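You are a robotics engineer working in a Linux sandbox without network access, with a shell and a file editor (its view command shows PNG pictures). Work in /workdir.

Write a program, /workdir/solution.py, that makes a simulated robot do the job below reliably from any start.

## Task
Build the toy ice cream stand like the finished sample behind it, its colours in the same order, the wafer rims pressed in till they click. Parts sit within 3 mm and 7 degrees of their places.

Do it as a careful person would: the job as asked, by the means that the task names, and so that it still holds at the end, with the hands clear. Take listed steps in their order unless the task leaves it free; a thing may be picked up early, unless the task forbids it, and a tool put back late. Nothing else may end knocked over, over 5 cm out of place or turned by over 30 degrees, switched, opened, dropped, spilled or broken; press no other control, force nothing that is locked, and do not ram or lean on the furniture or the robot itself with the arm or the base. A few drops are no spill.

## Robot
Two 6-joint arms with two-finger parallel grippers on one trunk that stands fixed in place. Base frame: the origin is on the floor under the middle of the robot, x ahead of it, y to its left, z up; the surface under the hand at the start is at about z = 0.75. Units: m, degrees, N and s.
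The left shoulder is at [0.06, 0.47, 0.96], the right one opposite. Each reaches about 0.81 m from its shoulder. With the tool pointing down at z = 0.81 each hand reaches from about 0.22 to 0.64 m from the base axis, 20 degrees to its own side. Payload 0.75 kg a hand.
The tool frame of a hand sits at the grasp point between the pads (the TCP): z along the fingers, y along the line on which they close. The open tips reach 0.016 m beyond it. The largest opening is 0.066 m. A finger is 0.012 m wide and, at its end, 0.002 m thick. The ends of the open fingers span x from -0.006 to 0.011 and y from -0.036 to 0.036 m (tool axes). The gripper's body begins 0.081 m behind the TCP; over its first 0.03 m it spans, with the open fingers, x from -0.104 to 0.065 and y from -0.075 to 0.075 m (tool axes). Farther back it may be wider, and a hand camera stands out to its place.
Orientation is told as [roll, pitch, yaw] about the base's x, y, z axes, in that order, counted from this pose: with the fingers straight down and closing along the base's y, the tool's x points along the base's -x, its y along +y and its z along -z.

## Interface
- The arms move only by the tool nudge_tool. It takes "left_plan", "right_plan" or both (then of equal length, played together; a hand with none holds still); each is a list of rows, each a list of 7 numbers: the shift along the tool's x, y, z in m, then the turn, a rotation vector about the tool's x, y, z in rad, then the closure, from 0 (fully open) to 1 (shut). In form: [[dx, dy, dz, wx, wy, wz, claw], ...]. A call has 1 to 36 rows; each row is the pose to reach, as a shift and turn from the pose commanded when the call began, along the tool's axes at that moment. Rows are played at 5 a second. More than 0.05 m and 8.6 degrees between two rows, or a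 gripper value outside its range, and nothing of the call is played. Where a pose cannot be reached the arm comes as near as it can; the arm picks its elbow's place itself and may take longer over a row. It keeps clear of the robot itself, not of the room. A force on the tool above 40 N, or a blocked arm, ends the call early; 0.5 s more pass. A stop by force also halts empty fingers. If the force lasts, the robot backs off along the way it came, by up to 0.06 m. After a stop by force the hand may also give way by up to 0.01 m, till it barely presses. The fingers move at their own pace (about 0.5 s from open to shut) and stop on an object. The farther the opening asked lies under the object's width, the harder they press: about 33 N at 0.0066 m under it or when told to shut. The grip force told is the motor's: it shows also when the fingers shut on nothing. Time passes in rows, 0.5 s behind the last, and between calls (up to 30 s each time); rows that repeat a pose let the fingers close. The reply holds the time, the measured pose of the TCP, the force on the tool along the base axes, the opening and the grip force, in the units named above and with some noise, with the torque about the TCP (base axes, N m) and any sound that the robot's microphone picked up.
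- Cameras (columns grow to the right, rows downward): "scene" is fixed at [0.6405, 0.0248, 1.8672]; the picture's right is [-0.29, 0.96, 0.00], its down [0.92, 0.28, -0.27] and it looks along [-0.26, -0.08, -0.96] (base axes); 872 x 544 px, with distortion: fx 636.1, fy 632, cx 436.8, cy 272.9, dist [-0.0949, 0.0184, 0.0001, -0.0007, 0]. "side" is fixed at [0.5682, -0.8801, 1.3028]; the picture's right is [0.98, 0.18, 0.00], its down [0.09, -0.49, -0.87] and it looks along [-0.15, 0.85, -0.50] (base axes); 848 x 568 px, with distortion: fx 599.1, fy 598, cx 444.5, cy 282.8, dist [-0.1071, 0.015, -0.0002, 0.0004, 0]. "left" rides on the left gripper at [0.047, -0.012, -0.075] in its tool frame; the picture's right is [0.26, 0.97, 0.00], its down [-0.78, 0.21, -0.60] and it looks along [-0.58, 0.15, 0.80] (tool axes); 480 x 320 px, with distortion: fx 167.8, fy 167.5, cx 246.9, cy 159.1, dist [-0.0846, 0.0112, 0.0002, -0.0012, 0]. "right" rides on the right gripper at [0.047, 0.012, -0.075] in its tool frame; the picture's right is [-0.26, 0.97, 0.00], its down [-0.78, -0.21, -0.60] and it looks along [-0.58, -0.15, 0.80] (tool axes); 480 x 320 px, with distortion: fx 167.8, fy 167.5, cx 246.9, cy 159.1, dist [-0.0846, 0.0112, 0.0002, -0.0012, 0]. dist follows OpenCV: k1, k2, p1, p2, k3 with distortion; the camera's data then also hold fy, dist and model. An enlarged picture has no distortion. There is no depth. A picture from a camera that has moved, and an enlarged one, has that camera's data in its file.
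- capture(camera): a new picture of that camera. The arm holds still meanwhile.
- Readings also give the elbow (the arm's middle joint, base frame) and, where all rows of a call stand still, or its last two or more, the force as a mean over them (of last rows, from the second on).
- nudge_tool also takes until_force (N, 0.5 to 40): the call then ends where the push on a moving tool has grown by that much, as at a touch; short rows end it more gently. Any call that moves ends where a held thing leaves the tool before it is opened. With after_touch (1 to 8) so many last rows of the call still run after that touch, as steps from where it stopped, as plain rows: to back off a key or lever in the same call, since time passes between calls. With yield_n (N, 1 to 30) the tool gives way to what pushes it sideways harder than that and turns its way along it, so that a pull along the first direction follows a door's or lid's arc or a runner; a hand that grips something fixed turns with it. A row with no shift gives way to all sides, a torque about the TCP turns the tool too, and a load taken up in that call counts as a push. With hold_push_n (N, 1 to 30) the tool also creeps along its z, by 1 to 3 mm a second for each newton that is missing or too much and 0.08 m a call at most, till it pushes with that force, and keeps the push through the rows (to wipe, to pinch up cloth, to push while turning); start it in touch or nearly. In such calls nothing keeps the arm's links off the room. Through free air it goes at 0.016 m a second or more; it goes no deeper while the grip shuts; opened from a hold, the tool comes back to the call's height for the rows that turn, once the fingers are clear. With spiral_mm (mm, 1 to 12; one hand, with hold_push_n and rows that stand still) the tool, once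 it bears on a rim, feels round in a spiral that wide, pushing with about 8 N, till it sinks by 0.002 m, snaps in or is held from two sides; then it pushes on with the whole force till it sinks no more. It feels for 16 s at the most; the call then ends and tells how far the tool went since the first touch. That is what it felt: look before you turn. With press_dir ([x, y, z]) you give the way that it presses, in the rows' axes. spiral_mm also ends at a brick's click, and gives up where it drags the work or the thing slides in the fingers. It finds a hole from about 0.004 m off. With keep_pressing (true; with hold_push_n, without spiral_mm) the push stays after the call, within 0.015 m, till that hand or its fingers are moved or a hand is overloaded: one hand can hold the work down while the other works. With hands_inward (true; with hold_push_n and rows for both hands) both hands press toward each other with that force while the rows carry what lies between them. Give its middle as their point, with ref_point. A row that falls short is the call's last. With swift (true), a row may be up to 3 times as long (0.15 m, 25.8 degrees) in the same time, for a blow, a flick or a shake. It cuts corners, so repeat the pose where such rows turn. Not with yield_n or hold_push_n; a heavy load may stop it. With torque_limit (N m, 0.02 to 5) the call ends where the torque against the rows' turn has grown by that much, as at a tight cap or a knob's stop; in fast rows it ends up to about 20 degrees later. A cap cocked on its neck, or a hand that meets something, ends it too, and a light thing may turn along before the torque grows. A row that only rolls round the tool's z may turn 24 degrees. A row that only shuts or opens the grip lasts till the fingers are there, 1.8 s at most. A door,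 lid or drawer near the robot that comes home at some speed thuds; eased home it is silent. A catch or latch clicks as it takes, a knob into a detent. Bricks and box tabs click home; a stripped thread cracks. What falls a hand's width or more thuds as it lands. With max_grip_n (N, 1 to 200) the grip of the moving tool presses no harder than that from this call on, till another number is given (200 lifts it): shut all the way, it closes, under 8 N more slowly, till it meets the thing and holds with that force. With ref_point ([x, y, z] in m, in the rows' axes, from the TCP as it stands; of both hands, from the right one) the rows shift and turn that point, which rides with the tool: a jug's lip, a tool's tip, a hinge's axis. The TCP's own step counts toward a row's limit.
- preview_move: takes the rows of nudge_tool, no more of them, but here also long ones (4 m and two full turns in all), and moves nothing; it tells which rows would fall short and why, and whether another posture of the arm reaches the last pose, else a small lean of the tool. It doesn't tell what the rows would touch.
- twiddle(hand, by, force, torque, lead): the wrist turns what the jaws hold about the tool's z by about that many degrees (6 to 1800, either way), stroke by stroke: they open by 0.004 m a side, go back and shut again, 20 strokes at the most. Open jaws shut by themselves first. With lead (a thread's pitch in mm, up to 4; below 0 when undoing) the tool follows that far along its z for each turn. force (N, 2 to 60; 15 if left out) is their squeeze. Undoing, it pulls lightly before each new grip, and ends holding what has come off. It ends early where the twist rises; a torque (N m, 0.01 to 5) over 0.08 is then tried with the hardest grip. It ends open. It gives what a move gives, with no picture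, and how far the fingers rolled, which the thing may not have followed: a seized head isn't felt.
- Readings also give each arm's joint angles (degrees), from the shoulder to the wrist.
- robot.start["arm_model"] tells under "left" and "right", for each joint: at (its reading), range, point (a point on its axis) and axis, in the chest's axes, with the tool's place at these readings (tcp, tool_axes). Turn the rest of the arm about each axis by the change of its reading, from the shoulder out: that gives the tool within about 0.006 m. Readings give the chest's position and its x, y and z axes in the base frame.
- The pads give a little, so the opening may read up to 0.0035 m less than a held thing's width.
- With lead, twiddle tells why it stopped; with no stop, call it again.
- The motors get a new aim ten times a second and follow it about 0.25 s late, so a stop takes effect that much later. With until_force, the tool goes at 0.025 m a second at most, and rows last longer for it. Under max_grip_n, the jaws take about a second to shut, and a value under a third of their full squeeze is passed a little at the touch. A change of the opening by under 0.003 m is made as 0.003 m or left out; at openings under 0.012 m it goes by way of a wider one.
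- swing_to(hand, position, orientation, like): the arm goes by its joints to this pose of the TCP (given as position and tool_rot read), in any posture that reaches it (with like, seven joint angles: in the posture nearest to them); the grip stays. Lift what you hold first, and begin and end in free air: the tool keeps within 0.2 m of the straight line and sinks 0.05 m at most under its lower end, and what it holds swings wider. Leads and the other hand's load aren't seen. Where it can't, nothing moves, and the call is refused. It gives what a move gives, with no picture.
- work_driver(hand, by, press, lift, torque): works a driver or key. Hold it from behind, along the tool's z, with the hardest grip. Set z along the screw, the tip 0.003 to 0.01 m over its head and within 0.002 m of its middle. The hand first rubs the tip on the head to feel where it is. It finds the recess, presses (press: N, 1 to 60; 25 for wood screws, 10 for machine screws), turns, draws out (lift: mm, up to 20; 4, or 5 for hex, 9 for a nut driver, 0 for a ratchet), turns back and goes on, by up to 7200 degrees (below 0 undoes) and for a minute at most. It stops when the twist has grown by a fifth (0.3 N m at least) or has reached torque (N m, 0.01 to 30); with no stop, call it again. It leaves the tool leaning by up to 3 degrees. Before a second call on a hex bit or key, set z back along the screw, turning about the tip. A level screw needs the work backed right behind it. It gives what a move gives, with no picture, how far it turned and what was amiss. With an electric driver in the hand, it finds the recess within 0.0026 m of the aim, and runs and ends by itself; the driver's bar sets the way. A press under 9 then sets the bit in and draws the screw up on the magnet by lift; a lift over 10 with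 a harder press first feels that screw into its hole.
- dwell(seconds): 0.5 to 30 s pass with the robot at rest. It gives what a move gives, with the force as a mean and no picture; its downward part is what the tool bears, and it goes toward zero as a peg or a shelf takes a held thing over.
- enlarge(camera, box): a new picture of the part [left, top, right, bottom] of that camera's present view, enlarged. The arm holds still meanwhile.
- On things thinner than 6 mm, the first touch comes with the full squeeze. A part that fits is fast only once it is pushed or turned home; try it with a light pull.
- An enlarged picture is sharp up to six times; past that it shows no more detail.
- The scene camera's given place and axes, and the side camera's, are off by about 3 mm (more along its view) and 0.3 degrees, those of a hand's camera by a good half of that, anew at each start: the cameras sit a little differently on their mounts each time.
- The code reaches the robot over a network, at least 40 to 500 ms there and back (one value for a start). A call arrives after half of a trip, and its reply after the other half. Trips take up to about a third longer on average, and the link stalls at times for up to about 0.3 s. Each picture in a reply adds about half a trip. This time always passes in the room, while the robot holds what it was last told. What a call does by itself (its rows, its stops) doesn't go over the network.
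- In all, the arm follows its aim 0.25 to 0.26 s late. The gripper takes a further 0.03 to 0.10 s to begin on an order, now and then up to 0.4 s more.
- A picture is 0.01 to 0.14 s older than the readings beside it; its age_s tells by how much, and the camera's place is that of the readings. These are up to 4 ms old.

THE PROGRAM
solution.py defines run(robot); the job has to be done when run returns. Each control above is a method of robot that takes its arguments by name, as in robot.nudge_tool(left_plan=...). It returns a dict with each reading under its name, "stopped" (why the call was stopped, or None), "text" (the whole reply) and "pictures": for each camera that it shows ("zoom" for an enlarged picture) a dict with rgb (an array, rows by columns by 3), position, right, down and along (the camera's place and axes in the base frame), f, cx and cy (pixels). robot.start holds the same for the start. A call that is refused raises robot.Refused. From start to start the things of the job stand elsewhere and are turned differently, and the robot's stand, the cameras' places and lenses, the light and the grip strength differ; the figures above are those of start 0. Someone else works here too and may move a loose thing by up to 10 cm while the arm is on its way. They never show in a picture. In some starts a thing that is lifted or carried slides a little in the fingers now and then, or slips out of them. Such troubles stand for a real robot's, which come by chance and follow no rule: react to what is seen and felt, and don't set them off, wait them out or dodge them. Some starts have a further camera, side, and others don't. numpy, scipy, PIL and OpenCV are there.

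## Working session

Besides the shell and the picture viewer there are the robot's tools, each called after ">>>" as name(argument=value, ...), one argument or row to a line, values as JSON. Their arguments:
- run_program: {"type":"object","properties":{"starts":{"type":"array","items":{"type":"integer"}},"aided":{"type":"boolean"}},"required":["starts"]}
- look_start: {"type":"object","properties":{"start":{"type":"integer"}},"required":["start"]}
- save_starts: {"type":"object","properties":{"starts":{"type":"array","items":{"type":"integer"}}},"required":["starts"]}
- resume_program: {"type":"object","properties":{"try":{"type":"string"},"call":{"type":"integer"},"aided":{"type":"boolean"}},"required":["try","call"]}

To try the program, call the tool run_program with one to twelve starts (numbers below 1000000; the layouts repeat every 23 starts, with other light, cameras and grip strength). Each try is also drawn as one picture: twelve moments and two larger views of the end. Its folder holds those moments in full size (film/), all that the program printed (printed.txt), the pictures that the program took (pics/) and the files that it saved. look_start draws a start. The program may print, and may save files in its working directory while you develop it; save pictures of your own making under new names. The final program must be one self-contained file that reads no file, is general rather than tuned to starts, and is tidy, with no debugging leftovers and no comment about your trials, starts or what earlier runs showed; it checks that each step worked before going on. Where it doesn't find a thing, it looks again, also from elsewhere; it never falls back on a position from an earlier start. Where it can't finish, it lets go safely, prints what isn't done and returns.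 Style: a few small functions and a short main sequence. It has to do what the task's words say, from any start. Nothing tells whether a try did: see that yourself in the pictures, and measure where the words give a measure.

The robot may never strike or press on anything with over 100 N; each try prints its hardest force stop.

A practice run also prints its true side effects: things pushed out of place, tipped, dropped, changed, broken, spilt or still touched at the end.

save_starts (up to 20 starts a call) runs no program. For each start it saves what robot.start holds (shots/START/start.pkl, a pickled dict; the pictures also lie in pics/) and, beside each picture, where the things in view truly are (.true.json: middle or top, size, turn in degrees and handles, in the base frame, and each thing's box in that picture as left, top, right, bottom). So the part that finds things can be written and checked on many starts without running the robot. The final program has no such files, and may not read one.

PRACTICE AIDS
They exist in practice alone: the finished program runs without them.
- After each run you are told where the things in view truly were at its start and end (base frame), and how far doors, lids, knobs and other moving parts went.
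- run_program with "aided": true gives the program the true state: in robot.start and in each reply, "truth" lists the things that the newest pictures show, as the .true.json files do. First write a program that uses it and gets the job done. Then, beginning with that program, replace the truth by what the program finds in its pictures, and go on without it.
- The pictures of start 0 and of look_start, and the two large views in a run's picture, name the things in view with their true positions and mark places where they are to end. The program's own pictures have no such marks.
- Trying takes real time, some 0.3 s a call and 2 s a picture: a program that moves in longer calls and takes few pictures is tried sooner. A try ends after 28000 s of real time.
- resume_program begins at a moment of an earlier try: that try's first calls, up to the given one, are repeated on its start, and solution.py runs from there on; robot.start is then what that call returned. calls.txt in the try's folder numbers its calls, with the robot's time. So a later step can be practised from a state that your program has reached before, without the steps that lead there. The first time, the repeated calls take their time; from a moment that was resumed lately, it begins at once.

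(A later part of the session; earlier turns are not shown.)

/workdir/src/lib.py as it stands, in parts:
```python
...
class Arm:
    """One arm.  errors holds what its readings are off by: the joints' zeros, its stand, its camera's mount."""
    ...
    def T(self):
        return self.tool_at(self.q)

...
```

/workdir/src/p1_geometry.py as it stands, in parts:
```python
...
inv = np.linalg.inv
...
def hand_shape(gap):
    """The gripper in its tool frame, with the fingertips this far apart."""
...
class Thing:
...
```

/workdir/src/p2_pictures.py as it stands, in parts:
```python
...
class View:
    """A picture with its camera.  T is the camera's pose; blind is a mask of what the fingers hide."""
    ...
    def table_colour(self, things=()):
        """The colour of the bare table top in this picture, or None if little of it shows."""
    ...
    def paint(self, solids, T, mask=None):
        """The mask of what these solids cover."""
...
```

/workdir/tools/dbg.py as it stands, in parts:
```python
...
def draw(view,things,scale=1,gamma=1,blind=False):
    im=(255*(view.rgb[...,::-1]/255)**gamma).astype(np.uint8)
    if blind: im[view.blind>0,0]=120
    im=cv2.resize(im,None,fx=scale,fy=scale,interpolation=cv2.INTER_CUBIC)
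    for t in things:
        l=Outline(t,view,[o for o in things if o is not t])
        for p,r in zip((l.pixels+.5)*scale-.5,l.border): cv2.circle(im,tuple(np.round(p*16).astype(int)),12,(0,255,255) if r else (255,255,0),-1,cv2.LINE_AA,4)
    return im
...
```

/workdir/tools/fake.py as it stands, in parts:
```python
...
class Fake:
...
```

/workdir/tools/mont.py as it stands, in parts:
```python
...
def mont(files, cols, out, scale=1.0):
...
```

```bash
cd /workdir; cat src/p4_finding.py; cat tools/build.py tools/dbg.py tools/fake.py tools/t_survey.py dev/collect.py
```

```text
# ---------------------------------------------------------------- finding things

class Camera:
    """The overhead camera.  T is its corrected pose."""

    def __init__(self, robot, name):
        self.robot, self.name, self.T, self.table = robot, name, None, None

    def view(self, picture):
        return View(picture, self.T, self.table)

    def look(self, things=()):
        view = self.view(self.robot.capture(camera=self.name)['pictures'][self.name])
        colour = view.table_colour(things)
        view.table = self.table = self.table if colour is None else colour
        self.whole = view
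        return view

    def zoom(self, point, radius):
        """An enlarged view of what lies this near to the point, or of as much of it as shows."""
        size = self.whole.size
        half = np.clip(radius * self.whole.scale(point) / size[1], 1 / 12, .45) * size
        middle = np.clip(self.whole.project(point), half, size - half)
        box = np.round(np.r_[middle - half, middle + half]).astype(int).tolist()
        return self.view(self.robot.enlarge(camera=self.name, box=box)['pictures']['zoom'])


def resting(kind, R, spot, floor=TABLE):
    """The pose of a part that is turned by R, with its middle over the spot, on the floor."""
    shape = SHAPES[kind]
    return pose(R, np.r_[spot[:2] - (R @ shape.middle)[:2], floor - (shape.corners @ R[2]).min()])


# How a thing may lie: its tilt, its turns about its own axis, the step and end of its headings, how likely it is.
FLAT = [(0, [0], 3, 180, 1)]
LYING = {
    'base': FLAT, 'deck': FLAT, 'rack': FLAT, 'board': FLAT,
    'pillar': [(0, [0], 10, 60, 1), (90, [0], 10, 360, .95)],
    'cone': [(71.7, [0], 10, 360, 1), (180, [0], 10, 60, .95), (0, [0], 10, 60, .85),
             (50, [0, 30], 20, 360, .95), (90, [0, 30], 20, 360, .9)],
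    'rim': [(0, [0], 6, 60, 1), (180, [0], 6, 60, .85), (90, [0], 15, 360, .85)],
    'scoop': [(0, [0], 5, 33, 1), (38, [0, 11, 22], 15, 360, .85), (116, [0, 11, 22], 15, 360, .75)],
}


def open_to_view(view, known):
    """The mask of the pixels that show the work table and no known thing."""
    top = box(140, 800, -700, 720, 750, 751)
    mask = view.paint([top, box(620, 800, -300, 400, 750, 960)], np.eye(4)) & (1 - view.blind)
    for thing in known:
        if thing.kind not in ('base', 'deck', 'rack', 'board', 'plinth'):
            mask &= 1 - view.paint(thing.shape.solids, thing.T)
    return mask


def unexplained(view, colour, known):
    """How much each pixel shows of this colour, apart from the known things that have it too."""
    key = colour, *(thing.T.tobytes() for thing in known)
    if key in view.memory:
        return view.memory[key]
    mask = open_to_view(view, known)
    for thing in known:
        if set(kindred(thing.colour)) & set(kindred(colour)) or thing.kind == 'plinth':
            mask &= 1 - cv2.dilate(view.paint(thing.shape.solids, thing.T), np.ones((5, 5)))
    return view.memory.setdefault(key, view.share(*kindred(colour)) * mask)


def slide(view, guesses, known, cells=36):
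    """Slides each guess (a list of things) to where its colours fit the view best; best guess first."""
    first = guesses[0]
    middle = np.mean([t.middle for t in first], 0)
    radius = max(norm(t.middle - middle) + t.shape.radius for t in first)
    factor = min(1, cells / radius / view.scale(middle))
    canvas = view.around(view.project(middle), factor, [int(2.6 * cells) | 1] * 2)
    against = view.share(*BACKGROUND) * (1 - view.blind)
    evidence = {c: cv2.resize(unexplained(view, c, known) - against, None, fx=factor, fy=factor, interpolation=cv2.INTER_AREA)
                for c in {t.colour for t in first}}
    found = []
    for things in guesses:
        covered, score = canvas.blind.copy(), 0
        for thing in sorted(things, key=lambda t: -t.middle[2]):
            mask = canvas.paint(thing.shape.solids, thing.T) & (1 - covered)
            covered |= mask
            score = score + cv2.filter2D(evidence[thing.colour], -1, mask.astype(np.float32), borderType=cv2.BORDER_CONSTANT)
        _, best, _, pixel = cv2.minMaxLoc(score)
        to = view.ground((np.array(pixel) + .5) / factor - .5, middle[2])[0]
        found.append((best, [t.at(shift(*(to - middle)) @ t.T) for t in things]))
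    return [things for _, things in sorted(found, key=lambda f: -f[0])]


def spread(sideways, upward, tilt, heading):
    """How far a pose may be off, in mm and degrees."""
    return np.array([sideways * MM, sideways * MM, upward * MM, tilt * DEG, tilt * DEG, heading * DEG])


def fitted(things, views, how_far, others, reaches=(8, 6, 4, 3, 2, 1.5)):
    """The things laid on their edges in the views, and the share of their border that was found."""
    motion, share, count, _ = align(things, views, things[0].middle, how_far, others, reaches)
    return [t.at(motion @ t.T) for t in things], share * min(1, count / 15)


def overlap(thing, view, known):
    """How well the thing covers the patch of its colour, from 0 to 1."""
    own, mask = unexplained(view, thing.colour, known), view.paint(thing.shape.solids, thing.T)
    for hole in thing.shape.holes * (thing.kind == 'deck'):
        cv2.fillConvexPoly(mask, np.round(view.project(apply(thing.T, hole))).astype(np.int32), 0)
    near = cv2.dilate(mask, np.ones((int(.016 * view.scale(thing.middle)) | 1,) * 2))
    return (own * mask).sum() / ((own * near).sum() + (view.share(*BACKGROUND) * (1 - view.blind) * mask).sum() + 1)


def identify(camera, kinds, colour, spot, known):
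    """The thing of one of these kinds that fits best near the spot, and how well it does."""
    view = camera.zoom(spot, SHAPES[kinds[0]].radius * 1.25 + .03)
    trials = []
    for kind in kinds:
        for tilt, rolls, step, end, odds in LYING[kind]:
            guesses = [[Thing(kind, resting(kind, rz(heading * DEG) @ rx(tilt * DEG) @ rz(roll * DEG), spot), colour)]
                       for roll in rolls for heading in range(0, end, step)]
            leeway = spread(6, 10, 12, 10) if kind == 'cone' else spread(4, 1.5, 2 if tilt else .05, 10)
            for guess in slide(view, guesses, known)[:3 if kind in ('cone', 'scoop') else 1]:
                (thing,), share = fitted(guess, [view], leeway, known)
                trials.append((odds * share * overlap(thing, view, known), thing))
    score, thing = max(trials, key=lambda trial: trial[0])
    thing.view = view
    return thing, score


def search(camera, kinds, colour, known):
    """One more thing of this colour in the camera's present view, or None."""
    view, shape = camera.whole, SHAPES[kinds[0]]
    patches = unexplained(view, colour, known).copy()
    for _ in range(4):
        blur = max(1, .45 * shape.radius * view.scale(np.array([.45, 0, TABLE])))
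        _, strength, _, pixel = cv2.minMaxLoc(cv2.GaussianBlur(patches, (0, 0), blur))
        if strength < .06:
            break
        thing, score = identify(camera, kinds, colour, view.ground(np.array(pixel, float), TABLE + .02)[0], known)
        if score > .3:
            thing.score = score
            return thing
        cv2.circle(patches, pixel, int(2 * blur), 0, -1)
    return None


def find_sample(camera):
    """The things of the finished sample, which stands at the back of the table."""
    view, T = camera.whole, pose(rz(-90 * DEG), (.72, 0, TABLE))
    for headings in (range(-20, 21, 10), range(-8, 9, 2)):
        things = slide(view, [sample_things(T @ pose(rz(a * DEG))) for a in headings], [])[0]
        T = things[0].T
    things, _ = fitted(things, [view], spread(8, .1, .01, 3), [], (4, 3, 2))
    return fitted(things, [camera.zoom(things[4].middle, .2)], spread(3, .1, .01, 1), [], (4, 3, 2, 1.5))
import glob,sys
src=''.join(open(f).read() for f in sorted(glob.glob('/workdir/src/p[0-9]_*.py')))
open('/workdir/src/lib.py','w').write(src)
if len(sys.argv)>1:
    open('/workdir/solution.py','w').write(src+''.join(open(f).read() for f in sys.argv[2:]))
import sys,pickle,json,time; sys.path[:0]=['/workdir/src','/workdir/tools']
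from lib import *
from mont import mont
np.set_printoptions(precision=2,suppress=True,linewidth=170)
COL={'table':(150,170,180),'shade':(40,40,40),'mat':(150,200,150),'white':(255,255,255),'teal':(200,200,0),'red':(0,0,255),'brown':(20,40,110),'tan':(0,200,255),'wood':(40,110,170),'pink':(200,130,255),'green':(0,255,0),'purple':(200,0,130),'toy':(0,110,0),'yellow':(0,255,255),'finger':(0,0,0)}
def labels(v):
    return np.array([COL[c] for c in PALETTE],np.uint8)[np.argmax([v.share(c) for c in PALETTE],0)]
def draw(view,things,scale=1,gamma=1,blind=False):
    im=(255*(view.rgb[...,::-1]/255)**gamma).astype(np.uint8)
    if blind: im[view.blind>0,0]=120
    im=cv2.resize(im,None,fx=scale,fy=scale,interpolation=cv2.INTER_CUBIC)
    for t in things:
        l=Outline(t,view,[o for o in things if o is not t])
        for p,r in zip((l.pixels+.5)*scale-.5,l.border): cv2.circle(im,tuple(np.round(p*16).astype(int)),12,(0,255,255) if r else (255,255,0),-1,cv2.LINE_AA,4)
    return im
def start(s): return pickle.load(open(f'/workdir/shots/{s}/start.pkl','rb'))
def truth(s):
    out={}
    for c in ('scene','side','left','right'):
        try:
            for t in json.load(open(f'/workdir/shots/{s}/pics/000_{c}.true.json'))['things']: out[t['name'],tuple(t['centre'])]=t
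        except FileNotFoundError: pass
    return list(out.values())
import sys; sys.path[:0]=['/workdir/tools']
from dbg import *
class Fake:
    def __init__(s,n):
        s.d=pickle.load(open(f'/workdir/runs/010_start{n}/data.pkl','rb')); s.start=s.d['start']; s.n=0
    def capture(s,camera): return {'pictures':{'scene':s.d['scene']}}
    def enlarge(s,camera,box):
        s.n+=1
        p=s.d['scene']; v=View(p); W,H=v.size
        c=cv2.undistortPoints(((np.reshape(box,(2,1,2))-v.centre)/v.focal).astype(float),np.eye(3),v.dist)[:,0]
        f=min(W/abs(c[1,0]-c[0,0]),H/abs(c[1,1]-c[0,1])); m=c.mean(0); cx,cy=W/2-m[0]*f,H/2-m[1]*f
        X,Y=np.meshgrid((np.arange(W)-cx)/f,(np.arange(H)-cy)/f); P=apply(v.T,np.stack([X,Y,np.ones_like(X)],-1))
        out=cv2.remap(p['rgb'],v.project(P).astype(np.float32),None,cv2.INTER_CUBIC)
        for t in s.d['tiles']:
            u=np.stack([X*t['f']+t['cx'],Y*t['f']+t['cy']],-1).astype(np.float32); ok=((u>1)&(u<np.array(t['rgb'].shape[1::-1])-2)).all(-1)
            if ok.any(): out[ok]=cv2.remap(t['rgb'],u,None,cv2.INTER_CUBIC)[ok]
        return {'pictures':{'zoom':dict(rgb=out,position=p['position'],right=p['right'],down=p['down'],along=p['along'],f=f,cx=cx,cy=cy)}}
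if __name__=='__main__':
    ims=[]
    for n in range(46,58):
        r=Fake(n); v=View(r.d['scene']); 
        out=[(t['name'],t['centre']) for t in truth(n-46) if not v.shows(v.project(np.array(t['centre'])),15) and abs(t['centre'][1])<.62 and 'croc' not in t['name']]
        print(n,v.eye,int(v.focal[0]),len(r.d['tiles']),out)
        print('   ',*[np.round(norm(np.array(x)[:3])*1000,1) for x in r.d['settle'][5]],'|',*[np.round(norm(np.array(x)[:3])*1000,1) for x in r.d['settle'][13]])
    for n,c in ((51,(.377,-.247)),(55,(.602,-.269)),(55,(.369,-.328)),(46,(.624,-.232)),(51,(.541,.199)),(57,(.641,.03))):
        r=Fake(n); v=View(r.d['scene']); p=v.project(np.array([*c,.776])); w=.055*v.scale(np.array([*c,.776]))
        ims.append(r.enlarge('scene',[*(p-[w*1.6,w]),*(p+[w*1.6,w])])['pictures']['zoom']['rgb'][:,164:-164,::-1])
    mont(ims,3,'v/a.png',.75)
import sys; sys.path[:0]=['/workdir/tools']
from fake import *
K={'stand base':'base','cone deck':'deck','stand pillar':'pillar','wafer cone':'cone','wafer rim':'rim','ice cream scoop':'scoop','wooden cone stand':'rack','peg board':'board','approved sample':'plinth'}
def one(n):
    t0=time.time(); r=Fake(n); cam=Camera(r,'scene'); v=cam.look(); tr=[t for t in truth(n-46) if t['name'] in K]
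    known,q=find_sample(cam); txt=[f'{n} sample %.2f '%q+str(known[0].T[:2,3])]
    todo=[(('base',),'white'),(('deck',),'teal'),(('rack','board'),'wood'),(('rack','board'),'wood')]+[(('scoop',),f) for f in FLAVOURS]+[(('pillar',),'red')]*2+[(('cone',),'brown')]*3+[(('rim',),'tan')]*3
    dz=[];pairs=[]
    for kinds,c in todo:
        t=search(cam,kinds,c,known)
        if t is None: txt.append(f'MISSING {kinds}'); continue
        known.append(t); b=min([x for x in tr if K[x['name']]==t.kind] or tr,key=lambda x:norm(x['centre'][:2]-t.middle[:2]))
        bad=norm(b['centre'][:2]-t.middle[:2])>.015 or abs(tilt_of(t.T)/DEG-b.get('tilt',0))>5
        txt.append('%s%.0f'%(t.kind[:2],t.score*100)+(' !d%.0f t%.0f/%s'%(norm(b['centre'][:2]-t.middle[:2])*1000,tilt_of(t.T)/DEG,b.get('tilt')) if bad else ''))
        if t.kind in('base','deck','rack','board'):
            u=fitted([t],[t.view],spread(10,20,.001,3),known[:-1],(3,2,1.5,1.5))[0][0]; dz.append((u.T[2,3]-.75)*1000)
        if t.kind!='cone' and not bad: pairs.append((t.view.ground(t.view.project(t.middle),b['centre'][2])[0][:2] if t.kind in ('rim','base','deck','board','rack','pillar') else t.middle[:2],b['centre'][:2]))
    A,B=np.array(pairs).transpose(1,0,2)@[1,1j]; k=np.polyfit(A,B,1)[0]; txt.append('DZ %s true %.1f'%(np.round(dz,1),(1-abs(k))*(v.eye[2]-.75)*1000))
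    cv2.imwrite(f'v/s{n}.png',draw(v,known,2))
    pickle.dump([(t.kind,t.T,t.colour) for t in known],open(f'v/known{n}.pkl','wb'))
    return '; '.join(txt)+' %.0fs'%(time.time()-t0)
if __name__=='__main__':
    from multiprocessing import Pool
    cv2.setNumThreads(1)
    for x in Pool(2).imap(one,[int(a) for a in sys.argv[1:]] or range(46,58)): print(x)


import pickle
PARK=np.array([30,-28,116,0,92,0])*DEG
POSES=np.array([(-21,-5,122,0,63,0),(-10,6,116,-42,53,-150),(-55,34,72,20,43,-120),(-64,4,117,35,61,-60),(-32,26,80,0,93,-22),(-39,25,86,-6,35,0),(-60,28,76,0,77,90),(-27,4,121,16,20,129)])*DEG
def run(robot):
    arms=[Arm(robot,h) for h in SIDES]; out=dict(start={k:v for k,v in robot.start.items() if k!='pictures'},tiles=[],hand=[],settle=[])
    out['start']['pictures']={h:robot.start['pictures'][h] for h in SIDES}
    for a in arms: a.follow(joint_line(a.q,PARK*a.mirror(a.side)))
    r=robot.capture(camera='scene'); out['scene']=r['pictures']['scene']; out['truth']=r['truth']
    v=View(out['scene']); W,H=v.size
    px=v.project(np.array([(x,y,z) for x in np.arange(.18,.8,.02) for y in np.arange(-.5,.62,.02) for z in (.75,.8)]+[(.72,y,.94) for y in (-.15,0,.15)]))
    px=px[v.shows(px)]; w=int(.43*v.scale(np.array([.45,0,.75]))); h=int(w*H/W)
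    lo,hi=px.min(0),px.max(0)
    for x in np.linspace(max(0,lo[0]-4),min(W,hi[0]+4)-w,int(np.ceil((hi[0]-lo[0])/(w-12)))).astype(int):
        for y in np.linspace(max(0,lo[1]-4),min(H,hi[1]+4)-h,int(np.ceil((hi[1]-lo[1])/(h-12)))).astype(int):
            if ((px>(x,y))&(px<(x+w,y+h))).all(1).sum()>4:
                out['tiles'].append(robot.enlarge(camera='scene',box=[int(x),int(y),int(x+w),int(y+h)])['pictures']['zoom'])
    for a in arms:
        a.read(robot.dwell(seconds=.5))
        for i,p in enumerate(POSES*a.mirror(a.side)):
            a.follow(joint_line(a.q,p)); T=a.tool_at(p); e=[]
            for k in range(6 if i==5 else 0):
                e.append(untwist(a.T@inv(T),T[:3,3])); a.move(T)
            out['settle'].append(e or [untwist(a.T@inv(T),T[:3,3])])
            pic=robot.capture(camera=a.name)['pictures'][a.name]
            out['hand'].append((a.name,a.q,a.gap,pic))
        a.follow(joint_line(a.q,PARK*a.mirror(a.side)))
    pickle.dump(out,open('data.pkl','wb'))
```

```bash
cd /workdir; cat tools/errfit.py tools/handloc.py tools/mont.py; python - <<'E'
import sys; sys.path[:0]=['tools']
from fake import *
r=Fake(46)
print(r.d['truth'][:20] if isinstance(r.d['truth'],list) else r.d['truth'])
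mont([h[3]['rgb'][...,::-1] for h in r.d['hand']],4,'v/a.png',1)
print({k:v for k,v in r.d['hand'][0][3].items() if k!='rgb'})
E
```

```text
import sys; sys.path[:0]=['tools']
from dbg import *
from kin0 import fk, ik, shoulder, UPPER,FORE,HAND,BEND
from scipy.optimize import least_squares
D=pickle.load(open('v/handloc.pkl','rb'))
def mount(h):
    s=1 if h=='left' else -1
    R=np.array([[s*.2558,.9667,0],[-.7762,s*.2052,-.5962],[-.5763,s*.1527,.8028]]).T
    U,_,V=np.linalg.svd(R); return pose(U@V,[.047,-s*.0125,-.075])
def grav(h,q):
    # masses: upper, fore, hand
    def E(q):
        A=rz(q[0]); u=A@ry(q[1]-BEND)[:,0]*UPPER
        F=A@ry(q[1]+q[2]-np.pi/2); T=fk(h,q)
        return 9.81*(.8*u[2]*.7+ .9*(u[2]+F[2,0]*FORE*.55)+ .85*(apply(T,np.array([0,0,-.11]))[2]-.96))
    return np.array([-(E(q+np.eye(6)[i]*1e-5)-E(q))/1e-5 for i in range(6)])
def model(x,d,opt):
    h=d['h']; g=d['g']
    dq=x[:6]+x[6:12]*g
    if 'back' in opt: dq=dq+x[24:30]*d['dir']
    if 'gb' in opt: dq=dq+x[30:36]*np.tanh(g/.05)
    if 'scale' in opt: dq=dq+x[36:42]*(d['q']-d['qm'])
    T=fk(h,d['q']+dq)
    if 'base' in opt: T=twist(x[18:24],shoulder(h))@T
    return T@twist(x[12:18],mount(h)[:3,3])@mount(h)
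for opt in ([],['base'],['base','back'],['base','gb'],['base','scale']):
 print(opt)
 for s in (0,3):
  for h in ('left','right'):
    A=[d for d in D if d['s']==s and d['h']==h]
    for i,d in enumerate(A): d['g']=grav(h,d['q']); d['dir']=np.sign(d['q']-A[i-1]['q']); d['qm']=np.mean([a['q'] for a in A],0)
    L=[d for d in A if d['quality']>.6 and d['n']>80]
    pr=np.r_[[3*DEG]*6,[.3*DEG,.3*DEG,.3*DEG,1*DEG,1*DEG,.01*DEG],[.002]*3+[.3*DEG]*3,[.003]*3+[.4*DEG]*3,[.3*DEG]*12,[.01]*6]
    def res(x,raw=False):
        r=np.array([untwist(model(x,d,opt)@inv(d['C']),d['T'][:3,3]) for d in L])
        if raw: return r
        return np.r_[(r/([.0006]*3+[.15*DEG]*3)).ravel(),x/pr]
    x=least_squares(res,np.zeros(42),x_scale=pr,loss='soft_l1').x; r=res(x,True)
    print(s,h,'rms',r[:,:3].std(0)*1000,r[:,3:].std(0)/DEG,'off',x[:6]/DEG,'comp',x[6:11]/DEG)
    print('     mount',x[12:15]*1000,x[15:18]/DEG,'base',x[18:21]*1000,x[21:24]/DEG, *([x[24:30]/DEG] if 'back' in opt else [x[30:36]/DEG] if 'gb' in opt else [x[36:]*100] if 'scale' in opt else []))
print(np.array([d['g'] for d in L])[:6])
import sys; sys.path[:0]=['tools']
from dbg import *
from kin0 import read_pose, joints, ik
K={'stand base':'base','cone deck':'deck','stand pillar':'pillar','wafer cone':'cone','wafer rim':'rim','ice cream scoop':'scoop'}
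poses=pickle.load(open('v/poses.pkl','rb')); out=[]; ims=[]
for s,ps in zip((0,3),poses):
    d=pickle.load(open(f'runs/005_start{s}/data.pkl','rb'))
    sc=View(d['scene']); sc.table=sc.table_colour(); things=[]
    for n,T in ps:
        col=None
        if K[n]=='scoop': col=max(FLAVOURS,key=lambda f:sc.lookup(sc.share(f),sc.project(T[:3,3]+[0,0,.03])))
        things.append(Thing(K[n],T,col))
    cam=align(things,[sc],sc.eye,[.004]*3+[.006]*3)[0]; sc.T=inv(cam)@sc.T
    for t in truth(s):
        k={'wooden cone stand':'rack','peg board':'board'}.get(t['name'])
        if k:
            th=Thing(k,pose(rz(t['yaw']*DEG),[*t['centre'][:2],.75])); m,q,_,_=align([th],[sc],th.middle,[.001,.001,1e-5,1e-5,1e-5,.01],things,(2,1.5)); things.append(th.at(m@th.T))
    things+=sample_things(pose(rz(-90*DEG),[.702,0,.75] if s==0 else [.752,.05,.75]),('pink','green','purple'))
    ims.append(draw(sc,things))
    for i,l in enumerate(d['log']):
        t0=time.time(); h=l['h']; v=View(l['pic']); T=read_pose(l['r'],h); C0=v.T.copy()
        v.blind=cv2.dilate(v.paint(hand_shape(.066)[:2],T),np.ones((9,9)))
        v.table=v.table_colour(things)
        if v.table is None: continue
        piv=apply(T,np.array([0,0,-.1])); sp=[.008]*3+[3*DEG]*3
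        m=rough_align(things,v,piv,sp)
        m,q,n,info=align(things,[v],piv,sp,start=m)
        v.T=inv(m)@v.T; sd=np.sqrt(np.diag(np.linalg.inv(info+np.eye(6))))
        x=untwist(inv(m),T[:3,3])
        print(s,h,i,'q %.2f n %d'%(q,n),x[:3]*1000,x[3:]/DEG,sd[:3]*1000,sd[3:]/DEG,'%.1f'%(time.time()-t0)) if i%3==0 else 0
        out.append(dict(s=s,h=h,q=joints(l['r'],h),T=T,C0=C0,C=v.T,info=info,piv=piv,quality=q,n=n,cmd=l['cmd']))
        if i%12==2: ims.append(draw(v,things,1.7))
pickle.dump(out,open('v/handloc.pkl','wb'))
mont([ims[0],ims[1],ims[3],ims[6],ims[8],ims[9]],2,'v/a.png')
import sys, cv2, numpy as np
def mont(files, cols, out, scale=1.0):
    ims=[cv2.imread(f) if isinstance(f,str) else f for f in files]
    ims=[cv2.resize(i,None,fx=scale,fy=scale,interpolation=cv2.INTER_AREA if scale<1 else cv2.INTER_CUBIC) for i in ims]
    h=max(i.shape[0] for i in ims); w=max(i.shape[1] for i in ims)
    rows=(len(ims)+cols-1)//cols
    M=np.zeros((rows*h,cols*w,3),np.uint8)
    for k,i in enumerate(ims):
        M[k//cols*h:k//cols*h+i.shape[0],k%cols*w:k%cols*w+i.shape[1]]=i
    cv2.imwrite(out,M)
if __name__=='__main__':
    mont(sys.argv[4:],int(sys.argv[2]),sys.argv[1],float(sys.argv[3]))
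[{'name': 'stand base', 'centre': [0.456, 0.017, 0.758], 'size': [0.26, 0.092, 0.016], 'yaw': -91.0, 'tilt': 0, 'foot_top_z': [0.75, 0.766]}, {'name': 'cone deck', 'centre': [0.304, 0.002, 0.755], 'size': [0.244, 0.056, 0.01], 'yaw': -100.0, 'tilt': 0, 'foot_top_z': [0.75, 0.76]}, {'name': 'stand pillar', 'centre': [0.29, -0.254, 0.79], 'size': [0.028, 0.024, 0.08], 'yaw': -143.0, 'tilt': 0, 'foot_top_z': [0.75, 0.83]}, {'name': 'stand pillar', 'centre': [0.566, -0.04, 0.79], 'size': [0.028, 0.024, 0.08], 'yaw': 23.0, 'tilt': 0, 'foot_top_z': [0.75, 0.83]}, {'name': 'wafer cone', 'centre': [0.455, 0.173, 0.762], 'size': [0.055, 0.048, 0.07], 'yaw': -136.0, 'tilt': 72, 'foot_top_z': [0.717, 0.807]}, {'name': 'ice cream scoop', 'centre': [0.624, -0.232, 0.776], 'size': [0.047, 0.047, 0.052], 'yaw': 83.0, 'tilt': 0, 'foot_top_z': [0.75, 0.801]}, {'name': 'wafer cone', 'centre': [0.317, 0.335, 0.762], 'size': [0.055, 0.048, 0.07], 'yaw': -141.0, 'tilt': 72, 'foot_top_z': [0.717, 0.807]}, {'name': 'ice cream scoop', 'centre': [0.385, -0.234, 0.776], 'size': [0.047, 0.047, 0.052], 'yaw': 8.0, 'tilt': 0, 'foot_top_z': [0.75, 0.801]}, {'name': 'wafer cone', 'centre': [0.417, 0.389, 0.762], 'size': [0.055, 0.048, 0.07], 'yaw': -21.0, 'tilt': 72, 'foot_top_z': [0.728, 0.796]}, {'name': 'ice cream scoop', 'centre': [0.598, -0.411, 0.776], 'size': [0.047, 0.047, 0.052], 'yaw': -85.0, 'tilt': 0, 'foot_top_z': [0.75, 0.801]}, {'name': 'wafer rim', 'centre': [0.376, 0.404, 0.758], 'size': [0.059, 0.051, 0.017], 'yaw': -98.0, 'tilt': 0, 'foot_top_z': [0.75, 0.767]}, {'name': 'wafer rim', 'centre': [0.381, 0.318, 0.758], 'size': [0.059, 0.051, 0.017], 'yaw': -85.0, 'tilt': 0, 'foot_top_z': [0.75, 0.767]}, {'name': 'wafer rim', 'centre': [0.348, 0.232, 0.758], 'size': [0.059, 0.051, 0.017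], 'yaw': -69.0, 'tilt': 0, 'foot_top_z': [0.75, 0.767]}, {'name': 'crocodile tail', 'centre': [0.274, -0.65, 0.77], 'size': [0.112, 0.04, 0.041], 'yaw': -94.0, 'tilt': 0, 'foot_top_z': [0.75, 0.791]}, {'name': 'crocodile back', 'centre': [0.377, -0.64, 0.768], 'size': [0.17, 0.05, 0.037], 'yaw': -88.0, 'tilt': 0, 'foot_top_z': [0.75, 0.787]}, {'name': 'end cap', 'centre': [0.408, 0.735, 0.76], 'size': [0.026, 0.026, 0.021], 'yaw': -90.0, 'tilt': 0, 'foot_top_z': [0.75, 0.771]}]
{'position': array([0.29, 0.37, 1.  ]), 'right': array([ 0.11,  0.99, -0.  ]), 'down': array([ 0.8 , -0.09,  0.6 ]), 'along': array([ 0.59, -0.07, -0.8 ]), 'f': 167.8, 'cx': 246.9, 'cy': 159.1, 'fy': 167.5, 'dist': array([-0.08,  0.01,  0.  , -0.  ,  0.  ]), 'model': 'radial', 'age_s': 0.036}
```

View /workdir/v/a.png

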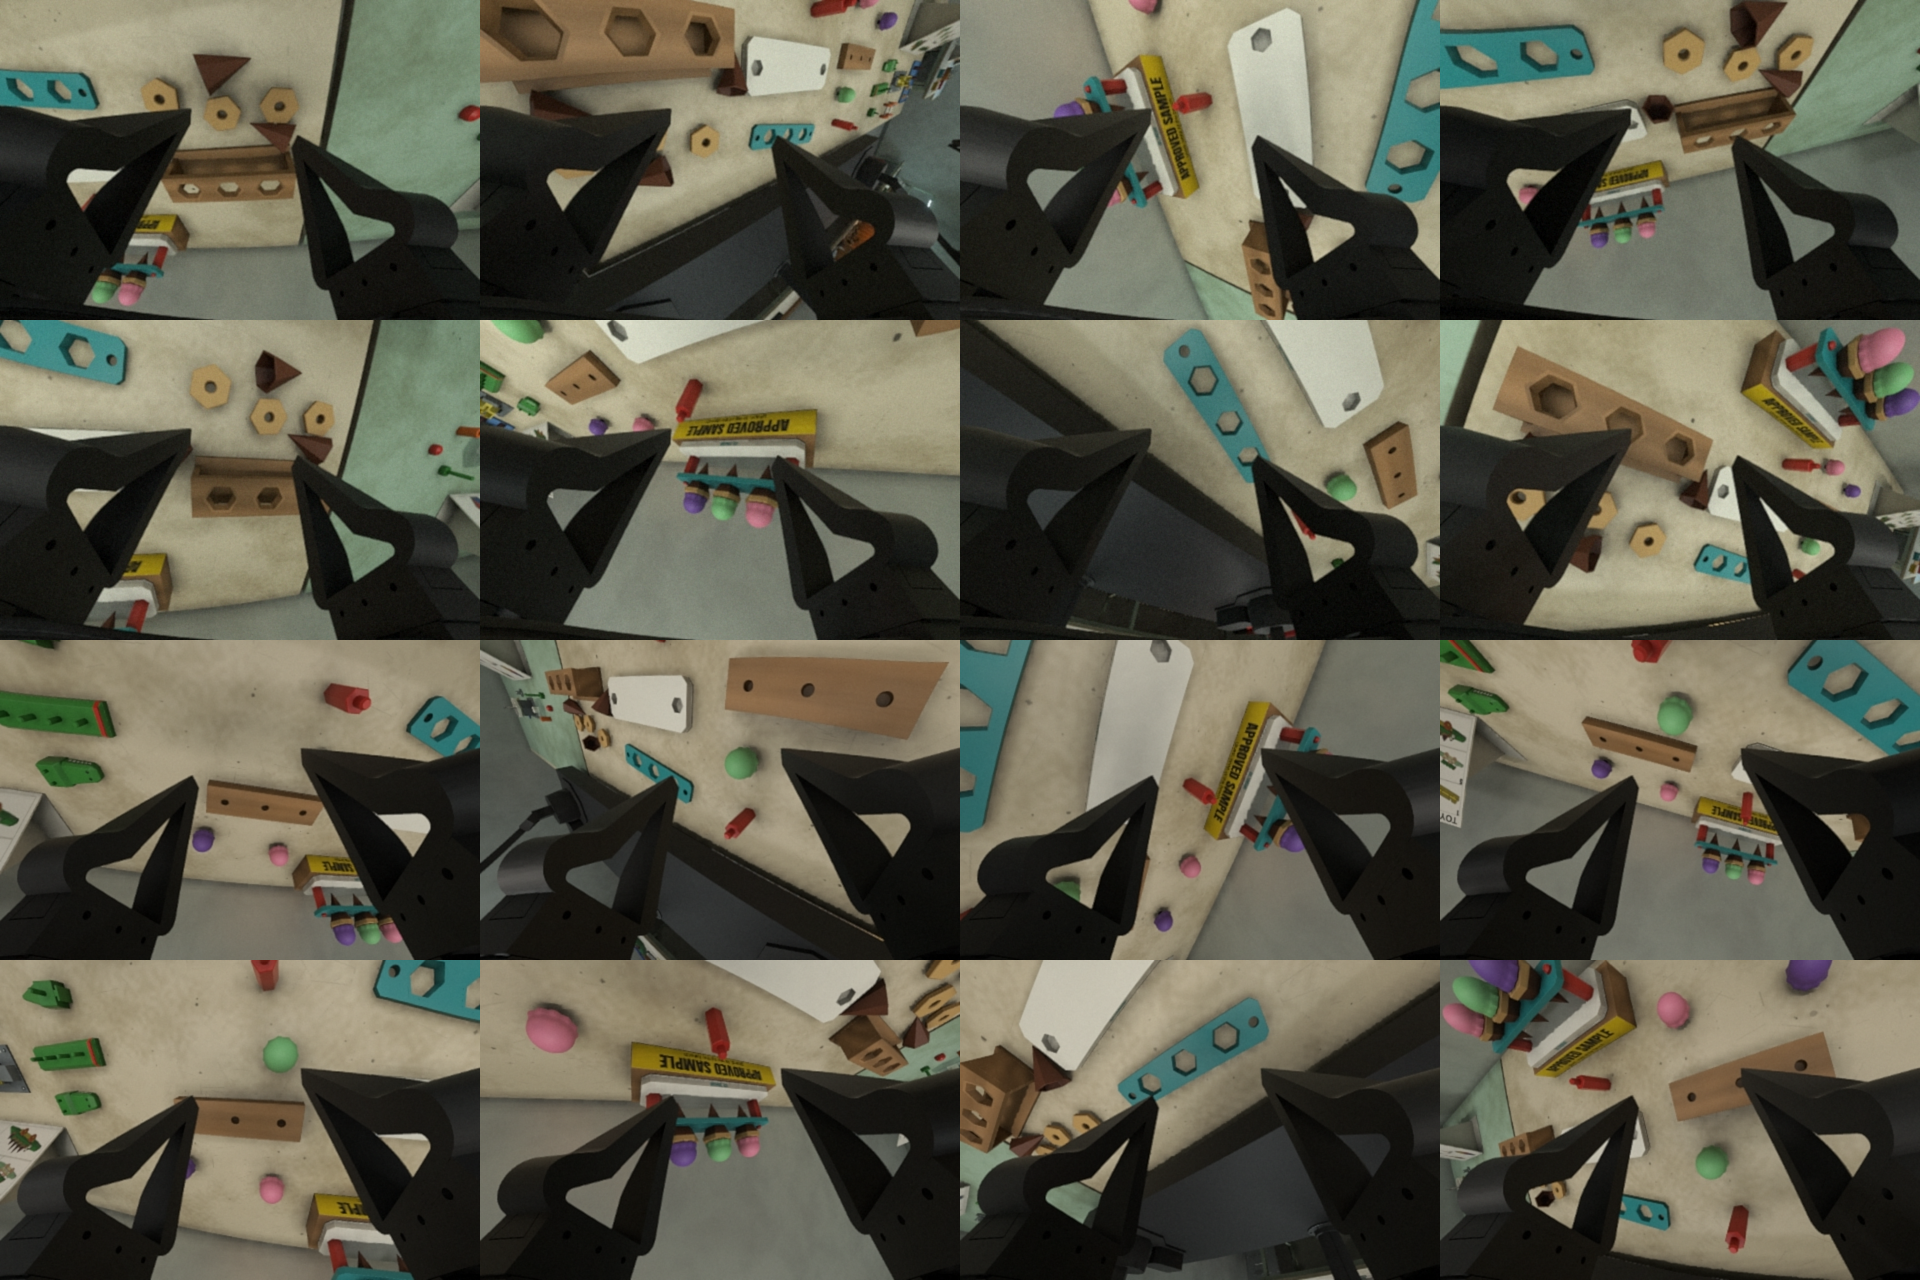

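View /workdir/start0/pics/000_side.png

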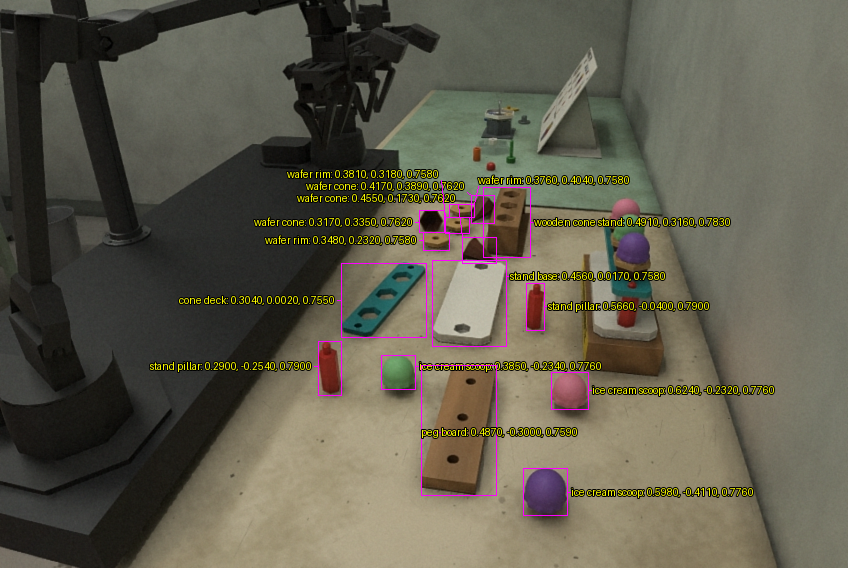

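```bash
cd /workdir; python - <<'E'
import sys; sys.path[:0]=['tools']
from fake import *
for n in (46,50,55):
    r=Fake(n); known=[Thing(*k) for k in pickle.load(open(f'v/known{n}.pkl','rb'))]
    for h,q,gap,pic in r.d['hand']:
        v=View(pic); a=Arm(r,h); v.blind=cv2.dilate(v.paint(hand_shape(.066)[:2],v.T@inv(a.mount)),np.ones((9,9)))
        c=v.table_colour(known); print(None if c is None else c.astype(int),end=' ')
    print()
r=Fake(46); ims=[]
for i in (0,8):
    h,q,gap,pic=r.d['hand'][i]; v=View(pic); a=Arm(r,h); v.blind=v.paint(hand_shape(.066)[:2],v.T@inv(a.mount)); ims.append(draw(v,[],2,.5,True))
mont(ims,2,'v/a.png')
E
```

```text
[166 161 133] [172 166 137] [182 175 143] [165 159 129] [168 163 134] [172 166 136] [164 158 129] [178 171 141] [159 148 123] [165 154 128] [156 145 119] [161 150 123] [169 158 131] [156 145 118] [170 159 133] [158 147 121] 
[141 144 134] [139 142 133] [139 141 129] [150 152 141] [141 143 133] [153 156 144] [138 140 130] [148 151 140] [162 154 128] [162 154 128] [161 153 125] [165 156 128] [150 142 118] [164 155 128] [173 165 137] [174 164 137] 
[161 161 136] [161 160 136] [154 152 126] [147 147 123] [152 152 129] [166 165 136] [168 166 139] [171 171 144] [179 182 157] [208 212 183] [172 174 147] [168 170 144] [171 173 150] [170 172 146] [177 180 155] [172 174 149] 
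```

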